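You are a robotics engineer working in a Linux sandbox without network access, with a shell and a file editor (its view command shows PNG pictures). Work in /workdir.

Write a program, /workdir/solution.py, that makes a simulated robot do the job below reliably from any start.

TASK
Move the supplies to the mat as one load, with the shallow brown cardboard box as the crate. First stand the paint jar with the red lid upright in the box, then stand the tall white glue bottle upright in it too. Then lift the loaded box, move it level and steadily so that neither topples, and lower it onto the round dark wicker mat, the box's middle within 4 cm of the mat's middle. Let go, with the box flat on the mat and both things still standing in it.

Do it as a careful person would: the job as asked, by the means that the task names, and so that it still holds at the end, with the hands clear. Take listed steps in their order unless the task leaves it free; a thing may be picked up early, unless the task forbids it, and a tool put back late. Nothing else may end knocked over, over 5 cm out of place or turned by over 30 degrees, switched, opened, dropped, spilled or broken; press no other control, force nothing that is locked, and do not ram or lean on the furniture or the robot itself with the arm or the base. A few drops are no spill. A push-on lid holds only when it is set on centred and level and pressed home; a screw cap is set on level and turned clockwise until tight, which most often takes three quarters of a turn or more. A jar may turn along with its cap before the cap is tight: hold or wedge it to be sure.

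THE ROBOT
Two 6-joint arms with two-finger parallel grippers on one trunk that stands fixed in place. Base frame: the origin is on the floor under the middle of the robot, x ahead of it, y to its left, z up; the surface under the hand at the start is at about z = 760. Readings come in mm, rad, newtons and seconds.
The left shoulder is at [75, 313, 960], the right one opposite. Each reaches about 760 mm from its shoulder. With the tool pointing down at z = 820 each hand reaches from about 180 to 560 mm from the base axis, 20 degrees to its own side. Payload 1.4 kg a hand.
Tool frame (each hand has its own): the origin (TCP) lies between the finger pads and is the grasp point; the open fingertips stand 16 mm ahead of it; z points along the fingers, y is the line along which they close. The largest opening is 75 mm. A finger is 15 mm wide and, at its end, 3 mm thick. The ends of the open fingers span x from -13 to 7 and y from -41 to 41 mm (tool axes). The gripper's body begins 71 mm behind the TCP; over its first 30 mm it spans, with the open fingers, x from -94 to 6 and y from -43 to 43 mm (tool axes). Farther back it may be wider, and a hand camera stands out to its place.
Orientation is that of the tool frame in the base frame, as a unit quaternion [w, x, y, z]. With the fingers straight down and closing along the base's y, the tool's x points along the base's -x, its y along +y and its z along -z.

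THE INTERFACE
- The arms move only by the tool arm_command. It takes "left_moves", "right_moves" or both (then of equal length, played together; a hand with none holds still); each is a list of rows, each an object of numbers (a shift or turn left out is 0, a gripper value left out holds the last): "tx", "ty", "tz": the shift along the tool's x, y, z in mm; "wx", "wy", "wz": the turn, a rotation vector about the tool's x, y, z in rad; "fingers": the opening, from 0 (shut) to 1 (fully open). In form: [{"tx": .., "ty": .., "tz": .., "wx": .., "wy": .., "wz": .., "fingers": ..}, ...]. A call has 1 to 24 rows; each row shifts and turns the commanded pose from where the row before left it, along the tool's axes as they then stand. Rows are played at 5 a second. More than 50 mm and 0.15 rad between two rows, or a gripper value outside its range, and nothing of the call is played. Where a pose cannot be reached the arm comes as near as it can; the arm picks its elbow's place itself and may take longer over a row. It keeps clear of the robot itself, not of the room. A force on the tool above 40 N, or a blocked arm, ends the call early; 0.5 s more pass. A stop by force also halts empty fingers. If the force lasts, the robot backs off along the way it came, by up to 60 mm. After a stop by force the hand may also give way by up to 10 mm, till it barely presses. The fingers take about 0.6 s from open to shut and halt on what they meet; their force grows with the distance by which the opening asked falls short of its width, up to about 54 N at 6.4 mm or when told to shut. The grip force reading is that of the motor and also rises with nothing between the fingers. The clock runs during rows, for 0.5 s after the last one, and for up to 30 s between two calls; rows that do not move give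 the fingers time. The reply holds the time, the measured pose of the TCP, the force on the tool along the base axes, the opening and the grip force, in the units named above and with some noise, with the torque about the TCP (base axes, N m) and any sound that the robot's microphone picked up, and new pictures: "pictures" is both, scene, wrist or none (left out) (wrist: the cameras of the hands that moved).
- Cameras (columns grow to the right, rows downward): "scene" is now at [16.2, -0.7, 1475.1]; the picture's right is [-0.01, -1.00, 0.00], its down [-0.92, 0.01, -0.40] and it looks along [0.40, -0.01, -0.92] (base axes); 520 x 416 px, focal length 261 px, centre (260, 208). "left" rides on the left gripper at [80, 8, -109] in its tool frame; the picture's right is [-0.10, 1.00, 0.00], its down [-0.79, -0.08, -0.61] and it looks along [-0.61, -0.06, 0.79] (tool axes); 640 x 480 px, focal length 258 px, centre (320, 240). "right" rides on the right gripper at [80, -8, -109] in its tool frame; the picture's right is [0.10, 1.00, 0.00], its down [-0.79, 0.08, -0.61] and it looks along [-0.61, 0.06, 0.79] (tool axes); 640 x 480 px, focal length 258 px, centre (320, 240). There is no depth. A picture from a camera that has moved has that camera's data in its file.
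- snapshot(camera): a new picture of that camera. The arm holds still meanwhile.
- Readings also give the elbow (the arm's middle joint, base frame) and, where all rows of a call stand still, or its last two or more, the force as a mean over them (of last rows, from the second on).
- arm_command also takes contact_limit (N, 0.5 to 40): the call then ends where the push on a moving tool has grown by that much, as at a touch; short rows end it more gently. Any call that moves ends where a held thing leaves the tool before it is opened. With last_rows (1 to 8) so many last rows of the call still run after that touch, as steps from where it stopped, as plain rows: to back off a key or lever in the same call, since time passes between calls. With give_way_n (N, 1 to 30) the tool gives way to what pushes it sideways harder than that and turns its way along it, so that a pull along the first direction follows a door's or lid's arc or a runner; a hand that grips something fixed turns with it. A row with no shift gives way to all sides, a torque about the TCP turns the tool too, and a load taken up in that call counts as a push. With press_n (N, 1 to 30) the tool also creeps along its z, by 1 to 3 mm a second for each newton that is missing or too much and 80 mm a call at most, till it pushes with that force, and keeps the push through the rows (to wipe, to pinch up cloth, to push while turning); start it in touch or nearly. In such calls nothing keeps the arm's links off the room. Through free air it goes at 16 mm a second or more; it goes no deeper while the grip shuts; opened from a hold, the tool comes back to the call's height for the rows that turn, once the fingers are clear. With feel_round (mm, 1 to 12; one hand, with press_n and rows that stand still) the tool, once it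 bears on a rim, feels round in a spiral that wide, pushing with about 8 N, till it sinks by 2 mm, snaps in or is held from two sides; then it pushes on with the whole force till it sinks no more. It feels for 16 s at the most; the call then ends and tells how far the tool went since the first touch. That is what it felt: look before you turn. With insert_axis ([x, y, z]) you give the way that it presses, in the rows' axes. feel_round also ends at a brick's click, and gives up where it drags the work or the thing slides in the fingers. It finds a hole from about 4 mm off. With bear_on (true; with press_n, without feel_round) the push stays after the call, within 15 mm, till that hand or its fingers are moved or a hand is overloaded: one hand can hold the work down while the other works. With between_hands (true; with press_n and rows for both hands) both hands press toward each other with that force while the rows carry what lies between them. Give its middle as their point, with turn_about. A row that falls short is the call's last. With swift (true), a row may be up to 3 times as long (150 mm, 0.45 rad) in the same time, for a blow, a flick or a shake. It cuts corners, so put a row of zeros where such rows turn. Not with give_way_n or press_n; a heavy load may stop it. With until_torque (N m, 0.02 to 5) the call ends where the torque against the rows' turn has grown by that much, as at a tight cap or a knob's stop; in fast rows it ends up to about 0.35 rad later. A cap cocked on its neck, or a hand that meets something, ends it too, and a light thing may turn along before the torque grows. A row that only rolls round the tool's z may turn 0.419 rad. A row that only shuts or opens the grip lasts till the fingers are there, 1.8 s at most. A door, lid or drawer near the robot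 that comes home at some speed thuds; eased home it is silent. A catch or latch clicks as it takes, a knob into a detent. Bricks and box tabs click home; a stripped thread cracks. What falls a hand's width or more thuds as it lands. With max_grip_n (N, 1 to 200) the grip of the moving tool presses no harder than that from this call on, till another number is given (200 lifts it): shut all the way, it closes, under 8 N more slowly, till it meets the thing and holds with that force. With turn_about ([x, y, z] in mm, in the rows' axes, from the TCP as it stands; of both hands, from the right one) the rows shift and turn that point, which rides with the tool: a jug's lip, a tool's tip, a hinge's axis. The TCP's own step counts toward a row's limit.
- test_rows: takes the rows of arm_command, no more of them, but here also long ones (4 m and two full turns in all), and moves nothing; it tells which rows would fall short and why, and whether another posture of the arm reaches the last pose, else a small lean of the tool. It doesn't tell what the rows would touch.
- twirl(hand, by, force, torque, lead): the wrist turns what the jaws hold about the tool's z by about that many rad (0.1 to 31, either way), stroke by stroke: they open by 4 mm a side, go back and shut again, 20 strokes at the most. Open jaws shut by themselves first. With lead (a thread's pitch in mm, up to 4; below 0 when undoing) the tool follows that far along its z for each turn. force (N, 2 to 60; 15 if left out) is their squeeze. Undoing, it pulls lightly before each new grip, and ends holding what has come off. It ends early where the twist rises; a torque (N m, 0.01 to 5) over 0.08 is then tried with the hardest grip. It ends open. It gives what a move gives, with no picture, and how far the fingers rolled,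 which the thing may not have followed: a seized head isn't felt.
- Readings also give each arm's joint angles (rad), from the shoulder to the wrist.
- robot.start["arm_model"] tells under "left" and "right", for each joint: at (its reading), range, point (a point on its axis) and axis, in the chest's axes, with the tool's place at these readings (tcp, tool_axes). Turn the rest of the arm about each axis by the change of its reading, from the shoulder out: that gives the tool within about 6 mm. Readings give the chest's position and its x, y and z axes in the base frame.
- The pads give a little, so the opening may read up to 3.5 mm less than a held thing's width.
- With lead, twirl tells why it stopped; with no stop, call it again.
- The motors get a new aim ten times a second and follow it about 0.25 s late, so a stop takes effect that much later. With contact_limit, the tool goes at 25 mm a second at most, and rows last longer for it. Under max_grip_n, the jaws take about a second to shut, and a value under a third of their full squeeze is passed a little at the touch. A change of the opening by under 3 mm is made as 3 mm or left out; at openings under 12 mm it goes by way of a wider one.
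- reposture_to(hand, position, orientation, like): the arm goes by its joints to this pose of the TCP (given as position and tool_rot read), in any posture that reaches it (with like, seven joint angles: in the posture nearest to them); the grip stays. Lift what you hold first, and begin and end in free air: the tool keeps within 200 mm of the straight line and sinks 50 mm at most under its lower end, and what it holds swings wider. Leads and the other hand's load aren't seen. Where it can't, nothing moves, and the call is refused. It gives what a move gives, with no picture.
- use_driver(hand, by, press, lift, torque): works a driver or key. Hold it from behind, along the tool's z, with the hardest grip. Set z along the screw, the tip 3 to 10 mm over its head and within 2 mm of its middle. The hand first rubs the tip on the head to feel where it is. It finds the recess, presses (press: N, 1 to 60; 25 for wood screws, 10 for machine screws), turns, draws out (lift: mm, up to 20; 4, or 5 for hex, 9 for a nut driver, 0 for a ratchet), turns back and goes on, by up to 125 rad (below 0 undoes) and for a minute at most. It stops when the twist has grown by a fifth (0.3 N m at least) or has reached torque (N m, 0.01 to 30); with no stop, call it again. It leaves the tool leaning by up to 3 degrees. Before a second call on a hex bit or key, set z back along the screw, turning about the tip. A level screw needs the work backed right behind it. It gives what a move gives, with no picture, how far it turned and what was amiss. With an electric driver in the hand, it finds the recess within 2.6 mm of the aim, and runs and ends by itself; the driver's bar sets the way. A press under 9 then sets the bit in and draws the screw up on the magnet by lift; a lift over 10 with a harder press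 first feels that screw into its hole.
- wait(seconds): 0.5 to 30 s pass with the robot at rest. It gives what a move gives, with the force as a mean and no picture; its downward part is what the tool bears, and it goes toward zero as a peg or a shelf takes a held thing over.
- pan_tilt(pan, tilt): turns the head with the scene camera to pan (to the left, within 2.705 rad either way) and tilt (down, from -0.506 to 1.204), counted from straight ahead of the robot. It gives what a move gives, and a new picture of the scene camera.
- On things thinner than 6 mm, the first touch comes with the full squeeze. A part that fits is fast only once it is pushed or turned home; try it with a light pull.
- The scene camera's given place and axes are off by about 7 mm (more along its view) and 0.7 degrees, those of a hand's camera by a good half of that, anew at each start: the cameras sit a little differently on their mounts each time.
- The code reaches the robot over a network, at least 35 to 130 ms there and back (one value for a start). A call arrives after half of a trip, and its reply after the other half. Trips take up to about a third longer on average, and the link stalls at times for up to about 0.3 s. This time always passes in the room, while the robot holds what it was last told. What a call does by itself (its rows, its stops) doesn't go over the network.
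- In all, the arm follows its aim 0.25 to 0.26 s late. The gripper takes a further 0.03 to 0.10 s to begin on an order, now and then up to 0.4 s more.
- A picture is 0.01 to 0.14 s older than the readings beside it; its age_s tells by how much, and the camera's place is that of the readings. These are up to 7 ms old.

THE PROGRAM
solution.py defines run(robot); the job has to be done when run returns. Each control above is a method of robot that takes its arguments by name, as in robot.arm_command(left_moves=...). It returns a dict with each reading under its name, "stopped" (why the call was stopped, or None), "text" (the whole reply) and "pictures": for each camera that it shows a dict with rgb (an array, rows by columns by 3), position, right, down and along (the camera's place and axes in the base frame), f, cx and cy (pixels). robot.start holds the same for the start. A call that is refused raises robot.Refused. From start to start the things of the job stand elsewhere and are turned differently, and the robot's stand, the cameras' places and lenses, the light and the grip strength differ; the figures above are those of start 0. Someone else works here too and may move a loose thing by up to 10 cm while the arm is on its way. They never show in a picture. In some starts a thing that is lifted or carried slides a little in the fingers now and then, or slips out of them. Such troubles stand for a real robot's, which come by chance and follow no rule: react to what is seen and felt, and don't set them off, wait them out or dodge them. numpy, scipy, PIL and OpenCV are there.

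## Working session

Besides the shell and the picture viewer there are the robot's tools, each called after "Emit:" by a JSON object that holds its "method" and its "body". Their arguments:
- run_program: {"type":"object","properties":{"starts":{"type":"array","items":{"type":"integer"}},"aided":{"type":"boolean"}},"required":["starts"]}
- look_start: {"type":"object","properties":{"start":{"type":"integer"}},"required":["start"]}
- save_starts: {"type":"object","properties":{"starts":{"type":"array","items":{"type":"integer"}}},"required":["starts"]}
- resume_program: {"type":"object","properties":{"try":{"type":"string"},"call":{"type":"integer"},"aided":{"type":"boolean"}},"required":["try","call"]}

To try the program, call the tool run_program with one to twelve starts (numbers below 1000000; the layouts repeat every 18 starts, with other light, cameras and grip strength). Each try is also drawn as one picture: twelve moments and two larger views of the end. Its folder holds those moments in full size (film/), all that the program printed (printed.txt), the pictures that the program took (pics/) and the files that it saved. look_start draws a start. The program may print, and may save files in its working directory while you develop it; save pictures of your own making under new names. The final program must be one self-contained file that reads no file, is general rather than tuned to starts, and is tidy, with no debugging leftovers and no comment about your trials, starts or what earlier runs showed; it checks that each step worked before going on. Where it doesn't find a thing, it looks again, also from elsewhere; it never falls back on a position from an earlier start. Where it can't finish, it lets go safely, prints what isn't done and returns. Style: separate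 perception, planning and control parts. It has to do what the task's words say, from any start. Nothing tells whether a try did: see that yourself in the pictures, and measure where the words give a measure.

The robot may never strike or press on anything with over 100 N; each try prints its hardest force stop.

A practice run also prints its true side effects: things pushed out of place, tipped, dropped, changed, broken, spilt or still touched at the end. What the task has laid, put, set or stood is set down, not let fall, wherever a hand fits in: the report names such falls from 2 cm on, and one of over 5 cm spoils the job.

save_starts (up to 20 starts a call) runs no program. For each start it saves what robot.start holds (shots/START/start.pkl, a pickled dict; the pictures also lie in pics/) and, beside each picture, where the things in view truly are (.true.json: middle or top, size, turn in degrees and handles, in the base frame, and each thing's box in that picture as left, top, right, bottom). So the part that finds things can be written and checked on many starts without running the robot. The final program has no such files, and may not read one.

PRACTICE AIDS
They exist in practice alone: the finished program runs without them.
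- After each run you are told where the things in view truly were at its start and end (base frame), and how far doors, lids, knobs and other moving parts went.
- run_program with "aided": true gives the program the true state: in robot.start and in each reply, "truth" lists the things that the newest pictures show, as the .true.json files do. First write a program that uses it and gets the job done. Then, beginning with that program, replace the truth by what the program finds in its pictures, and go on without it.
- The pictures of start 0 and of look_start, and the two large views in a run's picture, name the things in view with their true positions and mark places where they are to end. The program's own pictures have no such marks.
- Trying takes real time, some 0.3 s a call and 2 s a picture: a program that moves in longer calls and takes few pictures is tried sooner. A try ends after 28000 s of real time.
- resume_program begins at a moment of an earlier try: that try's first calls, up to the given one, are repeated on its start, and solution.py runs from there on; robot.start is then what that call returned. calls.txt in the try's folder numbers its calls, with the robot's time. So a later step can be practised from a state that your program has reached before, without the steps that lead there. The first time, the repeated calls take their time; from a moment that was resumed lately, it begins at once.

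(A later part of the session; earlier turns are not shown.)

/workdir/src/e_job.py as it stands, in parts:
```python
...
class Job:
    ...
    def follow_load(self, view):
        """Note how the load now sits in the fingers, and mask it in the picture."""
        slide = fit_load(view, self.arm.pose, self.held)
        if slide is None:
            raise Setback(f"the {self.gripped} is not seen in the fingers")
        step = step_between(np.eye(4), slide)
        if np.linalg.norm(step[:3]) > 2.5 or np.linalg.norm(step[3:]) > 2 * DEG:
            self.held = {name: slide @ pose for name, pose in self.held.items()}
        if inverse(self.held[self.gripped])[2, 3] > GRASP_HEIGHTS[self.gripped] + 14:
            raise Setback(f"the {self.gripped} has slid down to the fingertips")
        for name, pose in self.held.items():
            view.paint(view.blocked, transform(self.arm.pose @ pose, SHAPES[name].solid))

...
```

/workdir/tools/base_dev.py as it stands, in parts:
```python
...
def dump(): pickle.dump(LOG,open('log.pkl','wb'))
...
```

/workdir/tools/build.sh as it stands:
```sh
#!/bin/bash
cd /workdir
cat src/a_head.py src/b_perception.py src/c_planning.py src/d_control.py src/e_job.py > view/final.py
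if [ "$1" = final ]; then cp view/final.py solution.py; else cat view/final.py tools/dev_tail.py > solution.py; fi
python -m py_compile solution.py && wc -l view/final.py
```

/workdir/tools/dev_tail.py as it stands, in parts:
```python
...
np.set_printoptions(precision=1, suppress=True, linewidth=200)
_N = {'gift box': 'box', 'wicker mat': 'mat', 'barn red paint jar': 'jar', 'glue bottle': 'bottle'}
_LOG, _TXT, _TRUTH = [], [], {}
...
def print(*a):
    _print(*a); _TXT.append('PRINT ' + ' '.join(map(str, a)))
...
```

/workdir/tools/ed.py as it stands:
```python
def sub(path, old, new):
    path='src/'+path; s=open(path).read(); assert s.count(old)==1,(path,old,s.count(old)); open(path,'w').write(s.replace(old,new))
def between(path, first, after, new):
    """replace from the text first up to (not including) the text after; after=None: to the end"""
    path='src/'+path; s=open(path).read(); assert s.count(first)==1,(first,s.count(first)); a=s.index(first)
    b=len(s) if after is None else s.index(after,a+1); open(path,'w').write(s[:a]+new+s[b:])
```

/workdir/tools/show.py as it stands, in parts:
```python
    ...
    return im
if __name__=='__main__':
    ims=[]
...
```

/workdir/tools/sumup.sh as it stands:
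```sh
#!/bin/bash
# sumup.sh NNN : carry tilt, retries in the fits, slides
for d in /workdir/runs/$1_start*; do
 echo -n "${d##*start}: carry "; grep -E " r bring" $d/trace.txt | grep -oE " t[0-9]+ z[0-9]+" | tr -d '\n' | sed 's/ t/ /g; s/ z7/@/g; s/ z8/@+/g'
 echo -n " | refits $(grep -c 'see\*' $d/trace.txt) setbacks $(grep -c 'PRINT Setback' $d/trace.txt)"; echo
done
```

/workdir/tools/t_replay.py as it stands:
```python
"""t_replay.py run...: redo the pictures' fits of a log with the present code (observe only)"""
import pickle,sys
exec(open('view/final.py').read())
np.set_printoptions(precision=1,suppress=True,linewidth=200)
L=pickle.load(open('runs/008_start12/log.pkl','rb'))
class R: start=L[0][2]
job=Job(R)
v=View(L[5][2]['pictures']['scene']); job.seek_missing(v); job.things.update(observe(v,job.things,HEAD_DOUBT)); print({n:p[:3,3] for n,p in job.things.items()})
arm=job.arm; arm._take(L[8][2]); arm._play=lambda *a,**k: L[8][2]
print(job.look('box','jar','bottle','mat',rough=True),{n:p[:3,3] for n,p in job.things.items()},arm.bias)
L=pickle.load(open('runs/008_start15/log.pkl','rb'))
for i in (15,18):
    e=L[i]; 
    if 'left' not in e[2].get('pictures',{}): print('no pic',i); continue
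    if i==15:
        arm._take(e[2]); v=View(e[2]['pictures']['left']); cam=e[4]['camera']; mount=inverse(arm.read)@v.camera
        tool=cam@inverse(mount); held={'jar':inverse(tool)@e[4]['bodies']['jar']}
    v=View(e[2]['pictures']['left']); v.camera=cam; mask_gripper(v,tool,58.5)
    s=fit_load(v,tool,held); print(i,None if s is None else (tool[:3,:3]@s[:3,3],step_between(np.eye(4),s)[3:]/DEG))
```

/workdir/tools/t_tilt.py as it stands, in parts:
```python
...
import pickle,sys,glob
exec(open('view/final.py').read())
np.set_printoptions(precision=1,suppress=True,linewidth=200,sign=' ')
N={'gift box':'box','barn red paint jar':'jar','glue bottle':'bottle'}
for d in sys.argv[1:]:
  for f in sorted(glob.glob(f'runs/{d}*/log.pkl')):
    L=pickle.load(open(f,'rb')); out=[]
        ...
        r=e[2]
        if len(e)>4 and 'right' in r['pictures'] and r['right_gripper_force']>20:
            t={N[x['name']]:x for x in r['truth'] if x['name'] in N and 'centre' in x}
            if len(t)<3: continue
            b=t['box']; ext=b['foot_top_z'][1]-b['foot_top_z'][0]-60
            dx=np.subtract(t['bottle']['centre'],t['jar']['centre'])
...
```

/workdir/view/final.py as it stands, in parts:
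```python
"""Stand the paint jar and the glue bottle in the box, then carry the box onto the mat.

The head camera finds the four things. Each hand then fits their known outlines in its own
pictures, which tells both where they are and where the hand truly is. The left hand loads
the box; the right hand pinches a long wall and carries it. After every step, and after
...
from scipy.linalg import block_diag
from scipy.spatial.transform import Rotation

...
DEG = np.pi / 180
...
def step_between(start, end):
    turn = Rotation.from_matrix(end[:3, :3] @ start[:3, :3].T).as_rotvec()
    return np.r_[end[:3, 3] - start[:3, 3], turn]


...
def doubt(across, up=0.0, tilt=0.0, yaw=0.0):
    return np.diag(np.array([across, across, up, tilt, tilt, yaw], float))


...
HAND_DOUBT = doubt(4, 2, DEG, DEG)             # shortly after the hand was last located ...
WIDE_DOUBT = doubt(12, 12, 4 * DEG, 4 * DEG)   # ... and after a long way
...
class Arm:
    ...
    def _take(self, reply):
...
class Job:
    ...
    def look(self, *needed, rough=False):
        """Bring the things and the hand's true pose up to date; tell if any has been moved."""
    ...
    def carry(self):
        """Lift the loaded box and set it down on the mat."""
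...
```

View /workdir/view/a.png

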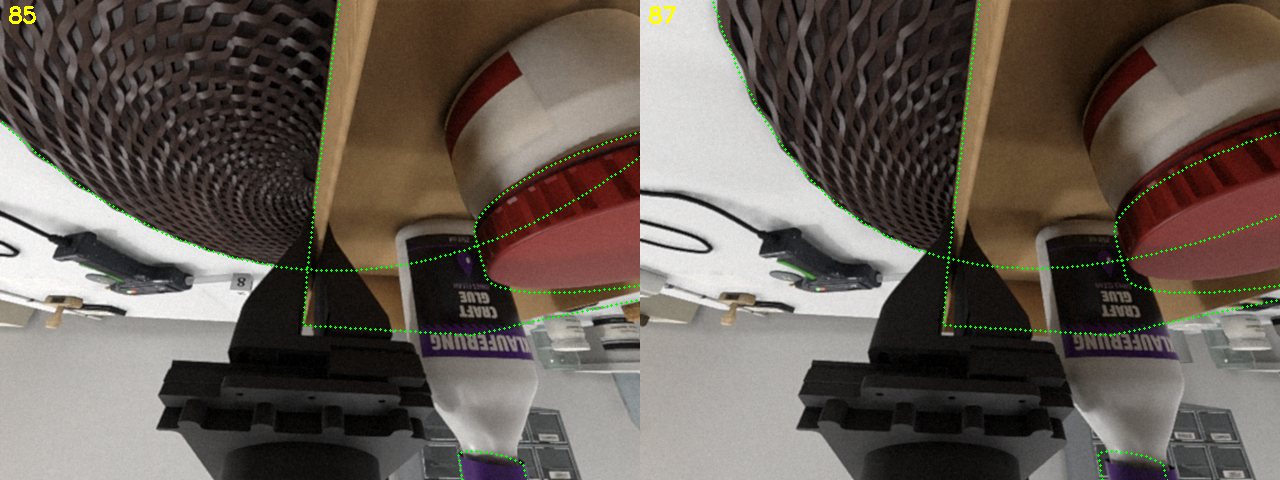

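```bash
cd /workdir && cat > tools/mk_carry.py <<'EOF'
"""extract the right hand's looks of each carry, with true lean"""
import pickle,sys,glob
exec(open('view/final.py').read())
N={'gift box':'box','barn red paint jar':'jar','glue bottle':'bottle','wicker mat':'mat'}
out=[]
for d in sys.argv[1:]:
  for f in sorted(glob.glob(f'runs/{d}*/log.pkl')):
    L=pickle.load(open(f,'rb')); seq=[]; things=None; gripped=False
    for i,e in enumerate(L):
        r=e[2]
        if len(e)>4 and 'scene' in r['pictures']:
            if gripped: break
            things=e[4]['bodies']; seq=[]
        if 'right' in r.get('pictures',{}) and i>0:
            t={N[x['name']]:x for x in r['truth'] if x['name'] in N and 'centre' in x}; tr=None
            if r['right_gripper_force']>20 and len(t)==4:
                gripped=True
                b=t['box']; ext=b['foot_top_z'][1]-b['foot_top_z'][0]-60
                zs=np.array([t['jar']['centre'][2]-b['centre'][2]-8,t['bottle']['centre'][2]-b['centre'][2]-61.5])
                xy=np.array([np.subtract(t[n]['centre'],b['centre'])[:2] for n in ('jar','bottle')])
                best=min(((((xy@[-p,-q]*DEG-zs)**2).sum()+(280*abs(p)*DEG+170*abs(q)*DEG-ext)**2+(np.hypot(p,q)-b['tilt'])**2*3,p,q) for p in np.arange(-8,8,.2) for q in np.arange(0,6,.2)))
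                tr=dict(lean=best[1:],z=b['centre'][2],rel=np.subtract(b['centre'],t['mat']['centre'])[:2])
            seq.append((i,r,tr))
    if gripped:
        st={k:v for k,v in L[0][2].items() if k!='pictures'}
        out.append((f[5:-8],st,things,seq))
print(len(out)); pickle.dump(out,open('view/carry.pkl','wb'))
EOF
rm view/bank.pkl; python tools/mk_carry.py 008 012
cat > tools/t_carry.py <<'EOF'
import pickle,sys
src=open('view/final.py').read()
C=pickle.load(open('view/carry.pkl','rb'))
def test(label,*subs,verbose=False):
    s=src
    for a,b in subs: assert s.count(a)==1,a; s=s.replace(a,b)
    g={'__name__':'x'}; import types; m=types.ModuleType('x'); sys.modules['x']=m; g=m.__dict__; exec(s,g); np=g['np']; DEG=g['DEG']
    np.set_printoptions(precision=1,suppress=True,linewidth=200,sign=' ')
    E=[];F=[]
    for name,st,things,seq in C:
        R=types.SimpleNamespace(start=st); job=g['Job'](R); job.things=dict(things); arm=job.arm=job.arms['right']; row=[]
        for k,(i,r,tr) in enumerate(seq):
            arm._take(r); arm._play=lambda *a,**kw: r
            if r['right_gripper_force']>20 and not job.held:
                job.held={n:g['inverse'](last)@job.things[n] for n in ('box','jar','bottle')}
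            try: job.look(rough=k==0)
            except g['Setback'] as e: print(name,i,e)
            last=arm.pose
            if tr:
                p=job.things['box']; c=g['transform'](p,[0,0,30])
                row.append(np.r_[p[:2,2]/DEG-tr['lean'],c[2]-tr['z'],(c-job.things['mat'][:3,3])[:2]-tr['rel']])
        E+=row[1:]; F.append(row[-1])
        if verbose: print(name,*[r[:3] for r in row])
    E=np.array(E);F=np.array(F)
    print('%-28s all: mean'%label,E.mean(0),'sd',E.std(0),'| last: mean',F.mean(0),'sd',F.std(0),'max',np.abs(F).max(0),flush=True)
if __name__=='__main__': exec(open(sys.argv[1]).read())
EOF
cat > view/x1.py <<'EOF'
ALW=("if np.linalg.norm(step[:3]) > 2.5 or np.linalg.norm(step[3:]) > 2 * DEG:","if True:")
def play(s): return ("np.diag([4, 1, 5, DEG / 3, 2 * DEG, DEG / 3])","np.diag(%s)"%s)
def hd(s): return ("(HAND_DOUBT, WIDE_DOUBT)","((doubt(%s), WIDE_DOUBT) if self.held else (HAND_DOUBT, WIDE_DOUBT))"%s)
test('base')
test('always',ALW)
test('always, stiff cam',ALW,hd('3, 0.5, DEG/4, DEG/2'))
test('always, stiffer cam',ALW,hd('2, 0.2, DEG/10, DEG/4'))
EOF
cat > view/x2.py <<'EOF'
exec(open('view/x1.py').read().split("test('base')")[0])
test('base, stiff cam',hd('3, 0.5, DEG/4, DEG/2'))
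test('always roll1',ALW,play('[4, 1, 5, DEG, 2 * DEG, DEG / 3]'))
test('always xz1',ALW,play('[1, .5, 1.5, DEG/2, 3 * DEG, DEG / 3]'))
test('always xz1 stiff',ALW,play('[1, .5, 1.5, DEG/2, 3 * DEG, DEG / 3]'),hd('3, 0.5, DEG/4, DEG/2'))
EOF
python tools/t_carry.py view/x1.py > view/o1.txt & python tools/t_carry.py view/x2.py > view/o2.txt; wait; cat view/o1.txt view/o2.txt
```

```text
22
base                         all: mean [ 0.9 -1.2  1.2  3.4 -4.4] sd [ 0.8  0.7  2.5  3.4  1.9] | last: mean [ 1.1 -1.1 -0.8  3.3 -2.6] sd [ 1.1  0.8  2.5  3.3  1.5] max [  4.2   2.5   5.5  10.9   6. ]
always                       all: mean [ 0.8 -0.3 -0.1  3.8 -4.7] sd [ 0.6  0.6  1.9  3.3  1.8] | last: mean [ 0.6 -0.  -1.7  4.2 -2.9] sd [ 0.5  0.5  2.   3.1  1.2] max [  1.3   1.5   6.1  11.1   5.9]
always, stiff cam            all: mean [ 0.4 -0.2 -0.3  2.1 -4.7] sd [ 0.7  0.8  2.   5.3  3. ] | last: mean [ 0.1  0.5 -2.5  1.  -1.3] sd [ 0.8  0.9  2.2  5.9  1.8] max [  1.6   2.1   6.2  12.4   3.8]
always, stiffer cam          all: mean [ 0.2 -0.2  0.  -0.3 -3.6] sd [ 0.8  0.9  1.9  7.3  4. ] | last: mean [-0.2  0.6 -2.  -1.9 -0. ] sd [ 1.   1.   2.2  7.9  2.9] max [  2.1   2.6   5.6  20.1   7.6]
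base, stiff cam              all: mean [ 0.5 -1.1  0.9  1.7 -4.4] sd [ 0.8  0.8  2.5  5.3  3.1] | last: mean [ 0.6 -0.5 -1.5  0.2 -1. ] sd [ 1.3  1.1  2.6  5.8  2. ] max [  3.8   2.6   6.1  13.6   3.8]
always roll1                 all: mean [ 0.5 -0.1  0.   4.3 -4.7] sd [ 0.4  0.5  2.   3.2  1.8] | last: mean [ 0.5 -0.  -1.7  4.2 -2.9] sd [ 0.5  0.5  2.   3.1  1.2] max [  1.3   1.4   6.   11.1   5.9]
always xz1                   all: mean [ 0.6 -0.1 -0.   4.1 -4.6] sd [ 0.4  0.6  2.   3.3  1.8] | last: mean [ 0.5 -0.  -1.7  4.2 -2.8] sd [ 0.5  0.6  2.   3.2  1.1] max [  1.3   1.4   6.1  11.1   5.9]
always xz1 stiff             all: mean [ 0.2 -0.1 -0.2  2.4 -4.7] sd [ 0.6  0.7  2.1  5.3  3. ] | last: mean [ 0.1  0.5 -2.5  1.1 -1.3] sd [ 0.8  0.9  2.2  5.9  1.8] max [  1.6   2.1   6.2  12.5   3.8]
```

```bash
cd /workdir && python - <<'EOF'
import sys; sys.path.insert(0,'tools')
from ed import *
sub('b_perception.py','np.diag([4, 1, 5, DEG / 3, 2 * DEG, DEG / 3])','np.diag([4, 1, 5, DEG, 2 * DEG, DEG / 3])')
sub('e_job.py','''        step = step_between(np.eye(4), slide)
        if np.linalg.norm(step[:3]) > 2.5 or np.linalg.norm(step[3:]) > 2 * DEG:
            self.held = {name: slide @ pose for name, pose in self.held.items()}
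''','''        self.held = {name: slide @ pose for name, pose in self.held.items()}
''')
EOF
tools/build.sh; python tools/t_replay.py | tail -2; rm -rf runs/00[2-5]_*; df -h . | tail -1; du -sh runs
```

```text
1189 view/final.py
15 (array([ 0.8,  0.3, -0.4]), array([-0. , -0.3, -0. ]))
18 (array([ -0.3,   0.4, -36.3]), array([ 0.6,  0.2, -0. ]))
/dev/vda        252G  3.7G   78G   5% /
1.8G	runs
```

Emit:
{"method": "run_program", "body": {"starts": [18,28,29,30,31,32,33,34,35,36,37,38], "aided": true}}

```text
start 18: the program ran to its end; ended at 208 s after 115 calls; force stops 0; side effects: none; picture: runs/013_start18/film.png
truly, at the start (base frame, mm): barn red paint jar middle [479.0, 198.0, 794.0], turned 74.0 degrees; gift box top [401.0, 32.0, 764.0], turned -11.0 degrees; glue bottle middle [472.0, 367.0, 847.0], turned 152.0 degrees; gift box middle [401.0, 32.0, 790.0], turned -11.0 degrees; wicker mat middle [490.0, -300.0, 764.0], turned -90.0 degrees; wood offcut middle [619.0, -59.0, 764.0], turned -105.0 degrees; wood offcut middle [645.0, -7.0, 764.0], turned -50.0 degrees
truly, at the end (base frame, mm): barn red paint jar middle [425.0, -290.0, 806.0], turned 21.0 degrees; gift box top [489.0, -296.0, 772.0], turned -11.0 degrees; glue bottle middle [528.0, -289.0, 859.0], turned 107.0 degrees; gift box middle [489.0, -296.0, 798.0], turned -11.0 degrees; wicker mat middle [490.0, -300.0, 764.0], turned -90.0 degrees
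truly, parts that move: loaded glue stick slides from 0 (shut) to 126 (open) mm: 0 at the start, 0 to 0 on the way, 0 at the end; glue gun trigger turns from 0 (shut) to 17 (open) degrees: -0 at the start, -0 to -0 on the way, -0 at the end
Done: the box is on the mat, and the jar and the bottle stand in it.

start 28: the program ran to its end; ended at 192 s after 106 calls; force stops 0; side effects: none; picture: runs/013_start28/film.png
truly, at the start (base frame, mm): barn red paint jar middle [373.0, 259.0, 794.0], turned 44.0 degrees; gift box top [440.0, 110.0, 764.0], turned 0.0 degrees; glue bottle middle [325.0, 395.0, 847.0], turned -170.0 degrees; gift box middle [440.0, 110.0, 790.0], turned 0.0 degrees; wicker mat middle [490.0, -200.0, 764.0], turned -90.0 degrees; rough plaque middle [630.0, 430.0, 766.0], turned -95.0 degrees; blank plaque middle [635.0, 230.0, 766.0], turned -86.0 degrees
truly, at the end (base frame, mm): barn red paint jar middle [413.0, -208.0, 806.0], turned 34.0 degrees; gift box top [476.0, -202.0, 772.0], turned -1.0 degrees; glue bottle middle [512.0, -189.0, 859.0], turned 145.0 degrees; gift box middle [476.0, -202.0, 798.0], turned -1.0 degrees; wicker mat middle [490.0, -200.0, 764.0], turned -90.0 degrees
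truly, parts that move: loaded glue stick slides from 0 (shut) to 126 (open) mm: 0 at the start, 0 to 0 on the way, 0 at the end; glue gun trigger turns from 0 (shut) to 17 (open) degrees: -0 at the start, -0 to -0 on the way, -0 at the end
Done: the box is on the mat, and the jar and the bottle stand in it.

start 29: the program ran to its end; ended at 200 s after 107 calls; force stops 0; side effects: none; picture: runs/013_start29/film.png
truly, at the start (base frame, mm): barn red paint jar middle [417.0, 308.0, 794.0], turned -33.0 degrees; gift box top [353.0, 133.0, 764.0], turned -1.0 degrees; glue bottle middle [320.0, 439.0, 847.0], turned -171.0 degrees; gift box middle [353.0, 133.0, 790.0], turned -1.0 degrees; wicker mat middle [440.0, -200.0, 764.0], turned -90.0 degrees; wood offcut middle [569.0, 41.0, 764.0], turned -105.0 degrees; wood offcut middle [595.0, 93.0, 764.0], turned -50.0 degrees; blank plaque middle [585.0, 230.0, 766.0], turned -86.0 degrees; rough plaque middle [580.0, 430.0, 766.0], turned -95.0 degrees
truly, at the end (base frame, mm): barn red paint jar middle [369.0, -202.0, 806.0], turned -71.0 degrees; gift box top [432.0, -198.0, 772.0], turned 0.0 degrees; glue bottle middle [477.0, -182.0, 859.0], turned 137.0 degrees; gift box middle [432.0, -198.0, 798.0], turned 0.0 degrees; wicker mat middle [440.0, -200.0, 764.0], turned -90.0 degrees
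truly, parts that move: loaded glue stick slides from 0 (shut) to 126 (open) mm: 0 at the start, 0 to 0 on the way, 0 at the end; glue gun trigger turns from 0 (shut) to 17 (open) degrees: -0 at the start, -0 to -0 on the way, -0 at the end
Done: the box is on the mat, and the jar and the bottle stand in it.

start 30: the program ran to its end; ended at 199 s after 101 calls; force stops 0; side effects: none; picture: runs/013_start30/film.png
truly, at the start (base frame, mm): barn red paint jar middle [412.0, 358.0, 794.0], turned -51.0 degrees; gift box top [490.0, 110.0, 764.0], turned 0.0 degrees; glue bottle middle [463.0, 456.0, 847.0], turned -144.0 degrees; gift box middle [490.0, 110.0, 790.0], turned 0.0 degrees; wicker mat middle [540.0, -200.0, 764.0], turned -90.0 degrees
truly, at the end (base frame, mm): barn red paint jar middle [468.0, -205.0, 806.0], turned -91.0 degrees; gift box top [533.0, -199.0, 772.0], turned -1.0 degrees; glue bottle middle [573.0, -186.0, 859.0], turned 169.0 degrees; gift box middle [533.0, -199.0, 798.0], turned -1.0 degrees; wicker mat middle [540.0, -200.0, 764.0], turned -90.0 degrees
truly, parts that move: loaded glue stick slides from 0 (shut) to 126 (open) mm: 0 at the start, 0 to 0 on the way, 0 at the end; glue gun trigger turns from 0 (shut) to 17 (open) degrees: -0 at the start, -0 to -0 on the way, -0 at the end
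Done: the box is on the mat, and the jar and the bottle stand in it.

start 31: the program ran to its end; ended at 198 s after 108 calls; force stops 0; side effects: none; picture: runs/013_start31/film.png
truly, at the start (base frame, mm): barn red paint jar middle [490.0, 163.0, 794.0], turned 89.0 degrees; gift box top [490.0, 10.0, 764.0], turned 0.0 degrees; glue bottle middle [542.0, 294.0, 847.0], turned 94.0 degrees; gift box middle [490.0, 10.0, 790.0], turned 0.0 degrees; wicker mat middle [540.0, -300.0, 764.0], turned -90.0 degrees; blank plaque middle [685.0, 130.0, 766.0], turned -86.0 degrees; rough plaque middle [680.0, 330.0, 766.0], turned -95.0 degrees
truly, at the end (base frame, mm): barn red paint jar middle [466.0, -305.0, 806.0], turned 66.0 degrees; gift box top [529.0, -297.0, 772.0], turned 0.0 degrees; glue bottle middle [563.0, -285.0, 859.0], turned 64.0 degrees; gift box middle [529.0, -297.0, 798.0], turned 0.0 degrees; wicker mat middle [540.0, -300.0, 764.0], turned -90.0 degrees
truly, parts that move: loaded glue stick slides from 0 (shut) to 126 (open) mm: 0 at the start, 0 to 0 on the way, 0 at the end; glue gun trigger turns from 0 (shut) to 17 (open) degrees: -0 at the start, -0 to -0 on the way, -0 at the end
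Done: the box is on the mat, and the jar and the bottle stand in it.

start 32: the program ran to its end; ended at 205 s after 106 calls; force stops 0; side effects: none; picture: runs/013_start32/film.png
truly, at the start (base frame, mm): barn red paint jar middle [418.0, 223.0, 794.0], turned 30.0 degrees; gift box top [440.0, 60.0, 764.0], turned 0.0 degrees; glue bottle middle [482.0, 415.0, 847.0], turned 116.0 degrees; gift box middle [440.0, 60.0, 790.0], turned 0.0 degrees; wicker mat middle [490.0, -250.0, 764.0], turned -90.0 degrees; blank plaque middle [635.0, 180.0, 766.0], turned -86.0 degrees; wood offcut middle [645.0, 43.0, 764.0], turned -50.0 degrees
truly, at the end (base frame, mm): barn red paint jar middle [418.0, -256.0, 806.0], turned 3.0 degrees; gift box top [478.0, -250.0, 772.0], turned -1.0 degrees; glue bottle middle [516.0, -234.0, 859.0], turned 71.0 degrees; gift box middle [478.0, -250.0, 798.0], turned -1.0 degrees; wicker mat middle [490.0, -250.0, 764.0], turned -90.0 degrees
truly, parts that move: loaded glue stick slides from 0 (shut) to 126 (open) mm: 0 at the start, 0 to 0 on the way, 0 at the end; glue gun trigger turns from 0 (shut) to 17 (open) degrees: -0 at the start, -0 to -0 on the way, -0 at the end
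Done: the box is on the mat, and the jar and the bottle stand in it.

start 33: the program ran to its end; ended at 197 s after 105 calls; force stops 0; side effects: none; picture: runs/013_start33/film.png
truly, at the start (base frame, mm): barn red paint jar middle [299.0, 176.0, 794.0], turned 99.0 degrees; gift box top [390.0, 10.0, 764.0], turned 0.0 degrees; glue bottle middle [415.0, 244.0, 847.0], turned -57.0 degrees; gift box middle [390.0, 10.0, 790.0], turned 0.0 degrees; wicker mat middle [440.0, -300.0, 764.0], turned -90.0 degrees; blank plaque middle [585.0, 130.0, 766.0], turned -86.0 degrees; wood offcut middle [595.0, -7.0, 764.0], turned -50.0 degrees; rough plaque middle [580.0, 330.0, 766.0], turned -95.0 degrees; month bar middle [669.0, -268.0, 765.0], turned 87.0 degrees
truly, at the end (base frame, mm): barn red paint jar middle [369.0, -303.0, 806.0], turned 76.0 degrees; gift box top [432.0, -301.0, 772.0], turned -1.0 degrees; glue bottle middle [468.0, -286.0, 859.0], turned -86.0 degrees; gift box middle [432.0, -301.0, 798.0], turned -1.0 degrees; wicker mat middle [440.0, -300.0, 764.0], turned -90.0 degrees
truly, parts that move: loaded glue stick slides from 0 (shut) to 126 (open) mm: 0 at the start, 0 to 0 on the way, 0 at the end; glue gun trigger turns from 0 (shut) to 17 (open) degrees: -0 at the start, -0 to -0 on the way, -0 at the end
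Done: the box is on the mat, and the jar and the bottle stand in it.

start 34: the program ran to its end; ended at 201 s after 106 calls; force stops 0; side effects: none; picture: runs/013_start34/film.png
truly, at the start (base frame, mm): barn red paint jar middle [474.0, 282.0, 794.0], turned -81.0 degrees; gift box top [440.0, 110.0, 764.0], turned 0.0 degrees; glue bottle middle [424.0, 379.0, 847.0], turned 66.0 degrees; gift box middle [440.0, 110.0, 790.0], turned 0.0 degrees; wicker mat middle [490.0, -200.0, 764.0], turned -90.0 degrees
truly, at the end (base frame, mm): barn red paint jar middle [412.0, -205.0, 806.0], turned -156.0 degrees; gift box top [478.0, -201.0, 772.0], turned -1.0 degrees; glue bottle middle [513.0, -189.0, 859.0], turned 30.0 degrees; gift box middle [478.0, -201.0, 798.0], turned -1.0 degrees; wicker mat middle [490.0, -200.0, 764.0], turned -90.0 degrees
truly, parts that move: loaded glue stick slides from 0 (shut) to 126 (open) mm: 0 at the start, 0 to 0 on the way, 0 at the end; glue gun trigger turns from 0 (shut) to 17 (open) degrees: -0 at the start, -0 to -0 on the way, -0 at the end
Done: the box is on the mat, and the jar and the bottle stand in it.

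start 35: the program ran to its end; ended at 199 s after 104 calls; force stops 0; side effects: none; picture: runs/013_start35/film.png
truly, at the start (base frame, mm): barn red paint jar middle [476.0, 242.0, 794.0], turned -177.0 degrees; gift box top [440.0, 60.0, 764.0], turned 0.0 degrees; glue bottle middle [392.0, 380.0, 847.0], turned -41.0 degrees; gift box middle [440.0, 60.0, 790.0], turned 0.0 degrees; wicker mat middle [490.0, -250.0, 764.0], turned -90.0 degrees; blank plaque middle [635.0, 180.0, 766.0], turned -86.0 degrees; rough plaque middle [630.0, 380.0, 766.0], turned -95.0 degrees
truly, at the end (base frame, mm): barn red paint jar middle [425.0, -252.0, 806.0], turned 151.0 degrees; gift box top [488.0, -247.0, 772.0], turned -1.0 degrees; glue bottle middle [504.0, -233.0, 859.0], turned -87.0 degrees; gift box middle [488.0, -247.0, 798.0], turned -1.0 degrees; wicker mat middle [490.0, -250.0, 764.0], turned -90.0 degrees
truly, parts that move: loaded glue stick slides from 0 (shut) to 126 (open) mm: 0 at the start, 0 to 0 on the way, 0 at the end; glue gun trigger turns from 0 (shut) to 17 (open) degrees: -0 at the start, -0 to -0 on the way, -0 at the end
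Done: the box is on the mat, and the jar and the bottle stand in it.

start 36: the program ran to its end; ended at 206 s after 111 calls; force stops 0; side effects: none; picture: runs/013_start36/film.png
truly, at the start (base frame, mm): barn red paint jar middle [479.0, 198.0, 794.0], turned 74.0 degrees; gift box top [401.0, 32.0, 764.0], turned -11.0 degrees; glue bottle middle [472.0, 367.0, 847.0], turned 152.0 degrees; gift box middle [401.0, 32.0, 790.0], turned -11.0 degrees; wicker mat middle [490.0, -300.0, 764.0], turned -90.0 degrees; wood offcut middle [619.0, -58.0, 764.0], turned -105.0 degrees; wood offcut middle [645.0, -7.0, 764.0], turned -50.0 degrees
truly, at the end (base frame, mm): barn red paint jar middle [431.0, -292.0, 806.0], turned 34.0 degrees; gift box top [494.0, -296.0, 772.0], turned -11.0 degrees; glue bottle middle [535.0, -289.0, 859.0], turned 107.0 degrees; gift box middle [494.0, -296.0, 798.0], turned -11.0 degrees; wicker mat middle [490.0, -300.0, 764.0], turned -90.0 degrees
truly, parts that move: loaded glue stick slides from 0 (shut) to 126 (open) mm: 0 at the start, 0 to 0 on the way, 0 at the end; glue gun trigger turns from 0 (shut) to 17 (open) degrees: -0 at the start, -0 to -0 on the way, -0 at the end
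Done: the box is on the mat, and the jar and the bottle stand in it.

start 37: the program ran to its end; ended at 189 s after 102 calls; force stops 0; side effects: none; picture: runs/013_start37/film.png
truly, at the start (base frame, mm): barn red paint jar middle [502.0, 238.0, 794.0], turned 70.0 degrees; gift box top [490.0, 60.0, 764.0], turned 0.0 degrees; glue bottle middle [375.0, 310.0, 847.0], turned -82.0 degrees; gift box middle [490.0, 60.0, 790.0], turned 0.0 degrees; wicker mat middle [540.0, -250.0, 764.0], turned -90.0 degrees
truly, at the end (base frame, mm): barn red paint jar middle [461.0, -255.0, 806.0], turned 29.0 degrees; gift box top [526.0, -249.0, 772.0], turned -1.0 degrees; glue bottle middle [564.0, -238.0, 859.0], turned -108.0 degrees; gift box middle [526.0, -249.0, 798.0], turned -1.0 degrees; wicker mat middle [540.0, -250.0, 764.0], turned -90.0 degrees
truly, parts that move: loaded glue stick slides from 0 (shut) to 126 (open) mm: 0 at the start, 0 to 0 on the way, 0 at the end; glue gun trigger turns from 0 (shut) to 17 (open) degrees: -0 at the start, -0 to -0 on the way, -0 at the end
Done: the box is on the mat, and the jar and the bottle stand in it.

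start 38: the program ran to its end; ended at 197 s after 102 calls; force stops 0; side effects: none; picture: runs/013_start38/film.png
truly, at the start (base frame, mm): barn red paint jar middle [381.0, 218.0, 794.0], turned -1.0 degrees; gift box top [440.0, 60.0, 764.0], turned 0.0 degrees; glue bottle middle [396.0, 374.0, 847.0], turned -125.0 degrees; gift box middle [440.0, 60.0, 790.0], turned 0.0 degrees; wicker mat middle [490.0, -250.0, 764.0], turned -90.0 degrees; blank plaque middle [635.0, 180.0, 766.0], turned -86.0 degrees; rough plaque middle [630.0, 380.0, 766.0], turned -95.0 degrees
truly, at the end (base frame, mm): barn red paint jar middle [417.0, -249.0, 806.0], turned -28.0 degrees; gift box top [481.0, -246.0, 772.0], turned -1.0 degrees; glue bottle middle [515.0, -230.0, 859.0], turned -170.0 degrees; gift box middle [481.0, -246.0, 798.0], turned -1.0 degrees; wicker mat middle [490.0, -250.0, 764.0], turned -90.0 degrees
truly, parts that move: loaded glue stick slides from 0 (shut) to 126 (open) mm: 0 at the start, 0 to 0 on the way, 0 at the end; glue gun trigger turns from 0 (shut) to 17 (open) degrees: -0 at the start, -0 to -0 on the way, -0 at the end
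Done: the box is on the mat, and the jar and the bottle stand in it.
```

```bash
cd /workdir && tools/sumup.sh 013; grep -h "held \[" runs/013*/trace.txt | tr -d '[]' | awk '{l=sqrt($6*$6+$7*$7); if (l>3) print}' | head; grep -hE " l bring" runs/013*/trace.txt | grep -oE "(jar|bottle) .* t[0-9]+" | awk '{print $1,$NF}' | sort | uniq -c | tr '\n' ';'; cp -r src view/src_v13; tools/build.sh final
```

```text
18: carry  2@60 2@79 1@91 0@91 0@93 1@97 1@92 1@85 0@68 | refits 1 setbacks 0
28: carry  2@60 2@75 1@91 1@87 1@90 2@89 2@88 3@81 0@68 | refits 0 setbacks 0
29: carry  1@61 1@81 1@91 1@88 1@90 1@92 1@96 1@83 1@68 | refits 0 setbacks 0
30: carry  1@63 2@73 2@86 1@87 1@90 1@91 1@92 4@78 0@68 | refits 0 setbacks 0
31: carry  2@60 2@80 1@88 1@88 1@92 1@89 1@77 0@68 | refits 0 setbacks 0
32: carry  1@60 2@78 1@90 1@87 1@88 2@90 1@75 0@68 | refits 1 setbacks 0
33: carry  1@63 1@82 1@90 5@80 2@90 1@88 1@88 1@78 0@68 | refits 2 setbacks 0
34: carry  1@60 2@73 1@87 1@90 2@89 2@91 2@91 2@84 0@68 | refits 0 setbacks 0
35: carry  1@60 2@75 0@91 2@89 2@92 2@97 1@84 0@68 | refits 1 setbacks 0
36: carry  1@63 1@84 1@88 1@88 1@91 0@96 0@95 1@83 0@68 | refits 1 setbacks 0
37: carry  2@60 2@75 1@88 1@89 1@89 2@92 1@78 0@68 | refits 0 setbacks 0
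38: carry  1@63 1@81 0@91 1@90 1@92 1@96 1@84 0@68 | refits 1 setbacks 0
          held -0.  4. -1. lean -4.1 -0.5
     10 bottle t0;     42 bottle t1;     18 bottle t2;      2 bottle t3;     13 jar t0;     45 jar t1;     14 jar t2;1189 view/final.py
```

Emit:
{"method": "run_program", "body": {"starts": [200,201,202,203,204,205,206,207,208,209,210,211]}}

```text
start 200: the program ran to its end; ended at 255 s after 139 calls; force stops 0; side effects: none; picture: runs/014_start200/film.png
truly, at the start (base frame, mm): barn red paint jar middle [381.0, 218.0, 794.0], turned -1.0 degrees; gift box top [440.0, 60.0, 764.0], turned 0.0 degrees; glue bottle middle [396.0, 374.0, 847.0], turned -125.0 degrees; gift box middle [440.0, 60.0, 790.0], turned 0.0 degrees; wicker mat middle [490.0, -250.0, 764.0], turned -90.0 degrees; blank plaque middle [635.0, 180.0, 766.0], turned -86.0 degrees; rough plaque middle [630.0, 380.0, 766.0], turned -95.0 degrees
truly, at the end (base frame, mm): barn red paint jar middle [419.0, -252.0, 806.0], turned 17.0 degrees; gift box top [481.0, -248.0, 772.0], turned -2.0 degrees; glue bottle middle [517.0, -234.0, 859.0], turned -166.0 degrees; gift box middle [481.0, -248.0, 798.0], turned -2.0 degrees; wicker mat middle [490.0, -250.0, 764.0], turned -90.0 degrees
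truly, parts that move: loaded glue stick slides from 0 (shut) to 126 (open) mm: 0 at the start, 0 to 0 on the way, 0 at the end; glue gun trigger turns from 0 (shut) to 17 (open) degrees: -0 at the start, -0 to -0 on the way, -0 at the end
Setback: the box has slid down to the fingertips
Done: the box is on the mat, and the jar and the bottle stand in it.

start 201: the program ran to its end; ended at 236 s after 117 calls; force stops 0; side effects: none; picture: runs/014_start201/film.png
truly, at the start (base frame, mm): barn red paint jar middle [339.0, 217.0, 794.0], turned 11.0 degrees; gift box top [390.0, 60.0, 764.0], turned 0.0 degrees; glue bottle middle [411.0, 412.0, 847.0], turned -71.0 degrees; gift box middle [390.0, 60.0, 790.0], turned 0.0 degrees; wicker mat middle [440.0, -250.0, 764.0], turned -90.0 degrees; blank plaque middle [585.0, 180.0, 766.0], turned -86.0 degrees; rough plaque middle [580.0, 380.0, 766.0], turned -95.0 degrees; wood offcut middle [595.0, 43.0, 764.0], turned -50.0 degrees
truly, at the end (base frame, mm): barn red paint jar middle [371.0, -255.0, 806.0], turned -121.0 degrees; gift box top [433.0, -248.0, 772.0], turned 0.0 degrees; glue bottle middle [471.0, -233.0, 859.0], turned -121.0 degrees; gift box middle [433.0, -248.0, 798.0], turned 0.0 degrees; wicker mat middle [440.0, -250.0, 764.0], turned -90.0 degrees
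truly, parts that move: loaded glue stick slides from 0 (shut) to 126 (open) mm: 0 at the start, 0 to 0 on the way, 0 at the end; glue gun trigger turns from 0 (shut) to 17 (open) degrees: -0 at the start, -0 to -0 on the way, -0 at the end
Setback: the left hand does not see the jar
Done: the box is on the mat, and the jar and the bottle stand in it.

start 202: the program ran to its end; ended at 192 s after 107 calls; force stops 0; side effects: none; picture: runs/014_start202/film.png
truly, at the start (base frame, mm): barn red paint jar middle [316.0, 252.0, 794.0], turned 10.0 degrees; gift box top [440.0, 10.0, 764.0], turned 0.0 degrees; glue bottle middle [452.0, 352.0, 847.0], turned 114.0 degrees; gift box middle [440.0, 10.0, 790.0], turned 0.0 degrees; wicker mat middle [490.0, -300.0, 764.0], turned -90.0 degrees
truly, at the end (base frame, mm): barn red paint jar middle [411.0, -306.0, 806.0], turned -24.0 degrees; gift box top [474.0, -300.0, 772.0], turned -1.0 degrees; glue bottle middle [511.0, -288.0, 859.0], turned 71.0 degrees; gift box middle [474.0, -300.0, 798.0], turned -1.0 degrees; wicker mat middle [490.0, -300.0, 764.0], turned -90.0 degrees
truly, parts that move: loaded glue stick slides from 0 (shut) to 126 (open) mm: 0 at the start, 0 to 0 on the way, 0 at the end; glue gun trigger turns from 0 (shut) to 17 (open) degrees: -0 at the start, -0 to -0 on the way, -0 at the end
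Done: the box is on the mat, and the jar and the bottle stand in it.

start 203: the program ran to its end; ended at 237 s after 131 calls; force stops 0; side effects: none; picture: runs/014_start203/film.png
truly, at the start (base frame, mm): barn red paint jar middle [399.0, 185.0, 794.0], turned 125.0 degrees; gift box top [490.0, 10.0, 764.0], turned 0.0 degrees; glue bottle middle [452.0, 303.0, 847.0], turned -68.0 degrees; gift box middle [490.0, 10.0, 790.0], turned 0.0 degrees; wicker mat middle [540.0, -300.0, 764.0], turned -90.0 degrees; blank plaque middle [685.0, 130.0, 766.0], turned -86.0 degrees; rough plaque middle [680.0, 330.0, 766.0], turned -95.0 degrees
truly, at the end (base frame, mm): barn red paint jar middle [468.0, -304.0, 806.0], turned 105.0 degrees; gift box top [531.0, -300.0, 772.0], turned 0.0 degrees; glue bottle middle [574.0, -287.0, 859.0], turned -119.0 degrees; gift box middle [531.0, -300.0, 798.0], turned 0.0 degrees; wicker mat middle [540.0, -300.0, 764.0], turned -90.0 degrees
truly, parts that move: loaded glue stick slides from 0 (shut) to 126 (open) mm: 0 at the start, 0 to 0 on the way, 0 at the end; glue gun trigger turns from 0 (shut) to 17 (open) degrees: -0 at the start, -0 to -0 on the way, -0 at the end
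Setback: stopped in row 5 (left hand): the held thing left the tool
Setback: stopped in row 10 (left hand): the held thing left the tool
Done: the box is on the mat, and the jar and the bottle stand in it.

start 204: the program ran to its end; ended at 186 s after 102 calls; force stops 0; side effects: none; picture: runs/014_start204/film.png
truly, at the start (base frame, mm): barn red paint jar middle [412.0, 222.0, 794.0], turned 65.0 degrees; gift box top [440.0, 10.0, 764.0], turned 0.0 degrees; glue bottle middle [506.0, 174.0, 847.0], turned 40.0 degrees; gift box middle [440.0, 10.0, 790.0], turned 0.0 degrees; wicker mat middle [490.0, -300.0, 764.0], turned -90.0 degrees; blank plaque middle [635.0, 130.0, 766.0], turned -86.0 degrees; rough plaque middle [630.0, 330.0, 766.0], turned -95.0 degrees
truly, at the end (base frame, mm): barn red paint jar middle [415.0, -302.0, 806.0], turned 32.0 degrees; gift box top [476.0, -299.0, 772.0], turned -1.0 degrees; glue bottle middle [515.0, -283.0, 859.0], turned 21.0 degrees; gift box middle [476.0, -299.0, 798.0], turned -1.0 degrees; wicker mat middle [490.0, -300.0, 764.0], turned -90.0 degrees
truly, parts that move: loaded glue stick slides from 0 (shut) to 126 (open) mm: 0 at the start, 0 to 0 on the way, 0 at the end; glue gun trigger turns from 0 (shut) to 17 (open) degrees: -0 at the start, -0 to -0 on the way, -0 at the end
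Done: the box is on the mat, and the jar and the bottle stand in it.

start 205: the program ran to its end; ended at 210 s after 111 calls; force stops 0; side effects: none; picture: runs/014_start205/film.png
truly, at the start (base frame, mm): barn red paint jar middle [536.0, 254.0, 794.0], turned -39.0 degrees; gift box top [490.0, 60.0, 764.0], turned 0.0 degrees; glue bottle middle [498.0, 359.0, 847.0], turned 20.0 degrees; gift box middle [490.0, 60.0, 790.0], turned 0.0 degrees; wicker mat middle [540.0, -250.0, 764.0], turned -90.0 degrees
truly, at the end (base frame, mm): barn red paint jar middle [462.0, -256.0, 806.0], turned -97.0 degrees; gift box top [527.0, -250.0, 772.0], turned -1.0 degrees; glue bottle middle [565.0, -238.0, 859.0], turned -15.0 degrees; gift box middle [527.0, -250.0, 798.0], turned -1.0 degrees; wicker mat middle [540.0, -250.0, 764.0], turned -90.0 degrees
truly, parts that move: loaded glue stick slides from 0 (shut) to 126 (open) mm: 0 at the start, 0 to 0 on the way, 0 at the end; glue gun trigger turns from 0 (shut) to 17 (open) degrees: -0 at the start, -0 to -0 on the way, -0 at the end
Done: the box is on the mat, and the jar and the bottle stand in it.

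start 206: the program ran to its end; ended at 199 s after 104 calls; force stops 0; side effects: none; picture: runs/014_start206/film.png
truly, at the start (base frame, mm): barn red paint jar middle [412.0, 253.0, 794.0], turned -79.0 degrees; gift box top [440.0, 110.0, 764.0], turned 0.0 degrees; glue bottle middle [490.0, 408.0, 847.0], turned 35.0 degrees; gift box middle [440.0, 110.0, 790.0], turned 0.0 degrees; wicker mat middle [490.0, -200.0, 764.0], turned -90.0 degrees; blank plaque middle [635.0, 230.0, 766.0], turned -86.0 degrees; rough plaque middle [630.0, 430.0, 766.0], turned -95.0 degrees
truly, at the end (base frame, mm): barn red paint jar middle [419.0, -205.0, 806.0], turned -46.0 degrees; gift box top [484.0, -200.0, 772.0], turned 0.0 degrees; glue bottle middle [521.0, -186.0, 859.0], turned -3.0 degrees; gift box middle [484.0, -200.0, 798.0], turned 0.0 degrees; wicker mat middle [490.0, -200.0, 764.0], turned -90.0 degrees
truly, parts that move: loaded glue stick slides from 0 (shut) to 126 (open) mm: 0 at the start, 0 to 0 on the way, 0 at the end; glue gun trigger turns from 0 (shut) to 17 (open) degrees: -0 at the start, -0 to -0 on the way, -0 at the end
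Done: the box is on the mat, and the jar and the bottle stand in it.

start 207: the program ran to its end; ended at 250 s after 127 calls; force stops 0; side effects: none; picture: runs/014_start207/film.png
truly, at the start (base frame, mm): barn red paint jar middle [339.0, 250.0, 794.0], turned 101.0 degrees; gift box top [420.0, 105.0, 764.0], turned 177.0 degrees; glue bottle middle [497.0, 376.0, 847.0], turned -33.0 degrees; gift box middle [420.0, 105.0, 790.0], turned 177.0 degrees; wicker mat middle [490.0, -200.0, 764.0], turned -90.0 degrees; blank plaque middle [635.0, 230.0, 766.0], turned -86.0 degrees; wood offcut middle [645.0, 93.0, 764.0], turned -50.0 degrees
truly, at the end (base frame, mm): barn red paint jar middle [429.0, -204.0, 806.0], turned -12.0 degrees; gift box top [490.0, -199.0, 772.0], turned 177.0 degrees; glue bottle middle [503.0, -175.0, 859.0], turned -65.0 degrees; gift box middle [490.0, -199.0, 798.0], turned 177.0 degrees; wicker mat middle [490.0, -200.0, 764.0], turned -90.0 degrees
truly, parts that move: loaded glue stick slides from 0 (shut) to 126 (open) mm: 0 at the start, 0 to 0 on the way, 0 at the end; glue gun trigger turns from 0 (shut) to 17 (open) degrees: -0 at the start, -0 to -0 on the way, -0 at the end
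Setback: stopped in row 6 (left hand): the held thing left the tool
Setback: the bottle has slid down to the fingertips
Done: the box is on the mat, and the jar and the bottle stand in it.

start 208: the program ran to its end; ended at 209 s after 109 calls; force stops 0; side effects: none; picture: runs/014_start208/film.png
truly, at the start (base frame, mm): barn red paint jar middle [373.0, 259.0, 794.0], turned 44.0 degrees; gift box top [440.0, 110.0, 764.0], turned 0.0 degrees; glue bottle middle [325.0, 395.0, 847.0], turned -170.0 degrees; gift box middle [440.0, 110.0, 790.0], turned 0.0 degrees; wicker mat middle [490.0, -200.0, 764.0], turned -90.0 degrees; blank plaque middle [635.0, 230.0, 766.0], turned -86.0 degrees; wood offcut middle [645.0, 93.0, 764.0], turned -50.0 degrees; rough plaque middle [630.0, 430.0, 766.0], turned -95.0 degrees
truly, at the end (base frame, mm): barn red paint jar middle [415.0, -205.0, 806.0], turned 98.0 degrees; gift box top [480.0, -200.0, 772.0], turned -1.0 degrees; glue bottle middle [516.0, -186.0, 859.0], turned 142.0 degrees; gift box middle [480.0, -200.0, 798.0], turned -1.0 degrees; wicker mat middle [490.0, -200.0, 764.0], turned -90.0 degrees
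truly, parts that move: loaded glue stick slides from 0 (shut) to 126 (open) mm: 0 at the start, 0 to 0 on the way, 0 at the end; glue gun trigger turns from 0 (shut) to 17 (open) degrees: -0 at the start, -0 to -0 on the way, -0 at the end
Done: the box is on the mat, and the jar and the bottle stand in it.

start 209: the program ran to its end; ended at 258 s after 138 calls; force stops 0; side effects: none; picture: runs/014_start209/film.png
truly, at the start (base frame, mm): barn red paint jar middle [417.0, 308.0, 794.0], turned -33.0 degrees; gift box top [353.0, 133.0, 764.0], turned -1.0 degrees; glue bottle middle [320.0, 439.0, 847.0], turned -171.0 degrees; gift box middle [353.0, 133.0, 790.0], turned -1.0 degrees; wicker mat middle [440.0, -200.0, 764.0], turned -90.0 degrees; wood offcut middle [569.0, 41.0, 764.0], turned -105.0 degrees; blank plaque middle [585.0, 230.0, 766.0], turned -86.0 degrees; wood offcut middle [595.0, 93.0, 764.0], turned -50.0 degrees; rough plaque middle [580.0, 430.0, 766.0], turned -95.0 degrees
truly, at the end (base frame, mm): barn red paint jar middle [373.0, -203.0, 806.0], turned -68.0 degrees; gift box top [440.0, -199.0, 772.0], turned 0.0 degrees; glue bottle middle [485.0, -186.0, 859.0], turned 140.0 degrees; gift box middle [440.0, -199.0, 798.0], turned 0.0 degrees; wicker mat middle [440.0, -200.0, 764.0], turned -90.0 degrees
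truly, parts that move: loaded glue stick slides from 0 (shut) to 126 (open) mm: 0 at the start, 0 to 0 on the way, 0 at the end; glue gun trigger turns from 0 (shut) to 17 (open) degrees: -0 at the start, -0 to -0 on the way, -0 at the end
Setback: the box has slid down to the fingertips
Done: the box is on the mat, and the jar and the bottle stand in it.

start 210: the program ran to its end; ended at 248 s after 140 calls; force stops 0; side effects: none; picture: runs/014_start210/film.png
truly, at the start (base frame, mm): barn red paint jar middle [412.0, 358.0, 794.0], turned -51.0 degrees; gift box top [490.0, 110.0, 764.0], turned 0.0 degrees; glue bottle middle [463.0, 456.0, 847.0], turned -144.0 degrees; gift box middle [490.0, 110.0, 790.0], turned 0.0 degrees; wicker mat middle [540.0, -200.0, 764.0], turned -90.0 degrees
truly, at the end (base frame, mm): barn red paint jar middle [467.0, -206.0, 806.0], turned -90.0 degrees; gift box top [531.0, -200.0, 772.0], turned 0.0 degrees; glue bottle middle [568.0, -188.0, 859.0], turned 168.0 degrees; gift box middle [531.0, -200.0, 798.0], turned 0.0 degrees; wicker mat middle [540.0, -200.0, 764.0], turned -90.0 degrees
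truly, parts that move: loaded glue stick slides from 0 (shut) to 126 (open) mm: 0 at the start, 0 to 0 on the way, 0 at the end; glue gun trigger turns from 0 (shut) to 17 (open) degrees: -0 at the start, -0 to -0 on the way, -0 at the end
Setback: stopped in row 5 (right hand): the held thing left the tool
Done: the box is on the mat, and the jar and the bottle stand in it.

start 211: the program ran to its end; ended at 234 s after 125 calls; force stops 0; side effects: none; picture: runs/014_start211/film.png
truly, at the start (base frame, mm): barn red paint jar middle [490.0, 163.0, 794.0], turned 89.0 degrees; gift box top [490.0, 10.0, 764.0], turned 0.0 degrees; glue bottle middle [542.0, 294.0, 847.0], turned 94.0 degrees; gift box middle [490.0, 10.0, 790.0], turned 0.0 degrees; wicker mat middle [540.0, -300.0, 764.0], turned -90.0 degrees
truly, at the end (base frame, mm): barn red paint jar middle [466.0, -307.0, 806.0], turned 66.0 degrees; gift box top [529.0, -298.0, 772.0], turned 0.0 degrees; glue bottle middle [564.0, -285.0, 859.0], turned 40.0 degrees; gift box middle [529.0, -298.0, 798.0], turned 0.0 degrees; wicker mat middle [540.0, -300.0, 764.0], turned -90.0 degrees
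truly, parts that move: loaded glue stick slides from 0 (shut) to 126 (open) mm: 0 at the start, 0 to 0 on the way, 0 at the end; glue gun trigger turns from 0 (shut) to 17 (open) degrees: -0 at the start, -0 to -0 on the way, -0 at the end
Setback: stopped in row 5 (left hand): the held thing left the tool
Done: the box is on the mat, and the jar and the bottle stand in it.
```

```bash
cd /workdir && cp solution.py view/solution_v14.py; ls runs/014_start201 runs/014_start201/pics | head -30; cat runs/014_start201/calls.txt | head -24 | cut -c1-160
```

```text
runs/014_start201:
calls.txt
film
film.png
pics
printed.txt
solution.py

runs/014_start201/pics:
000_left.json
000_left.png
000_right.json
000_right.png
000_scene.json
000_scene.png
007_scene.json
007_scene.png
011_left.json
011_left.png
013_left.json
013_left.png
016_left.json
016_left.png
020_left.json
020_left.png
024_scene.json
024_scene.png
028_left.json
028_left.png
031_left.json
1 1.4 s arm_command
2 5.3 s arm_command
3 6.7 s arm_command
4 11.8 s arm_command
5 12.9 s pan_tilt
6 15.1 s arm_command
7 19.7 s arm_command
8 20.6 s arm_command
9 22.5 s arm_command
10 23.4 s arm_command
11 26.4 s arm_command
12 27.2 s arm_command
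13 29.4 s arm_command
14 33.2 s arm_command
15 34.0 s arm_command
16 39.6 s arm_command
17 41.8 s arm_command
18 43.0 s pan_tilt
19 45.0 s arm_command
20 49.9 s arm_command
21 50.7 s arm_command
22 55.0 s arm_command
23 55.8 s arm_command
24 58.8 s arm_command
```

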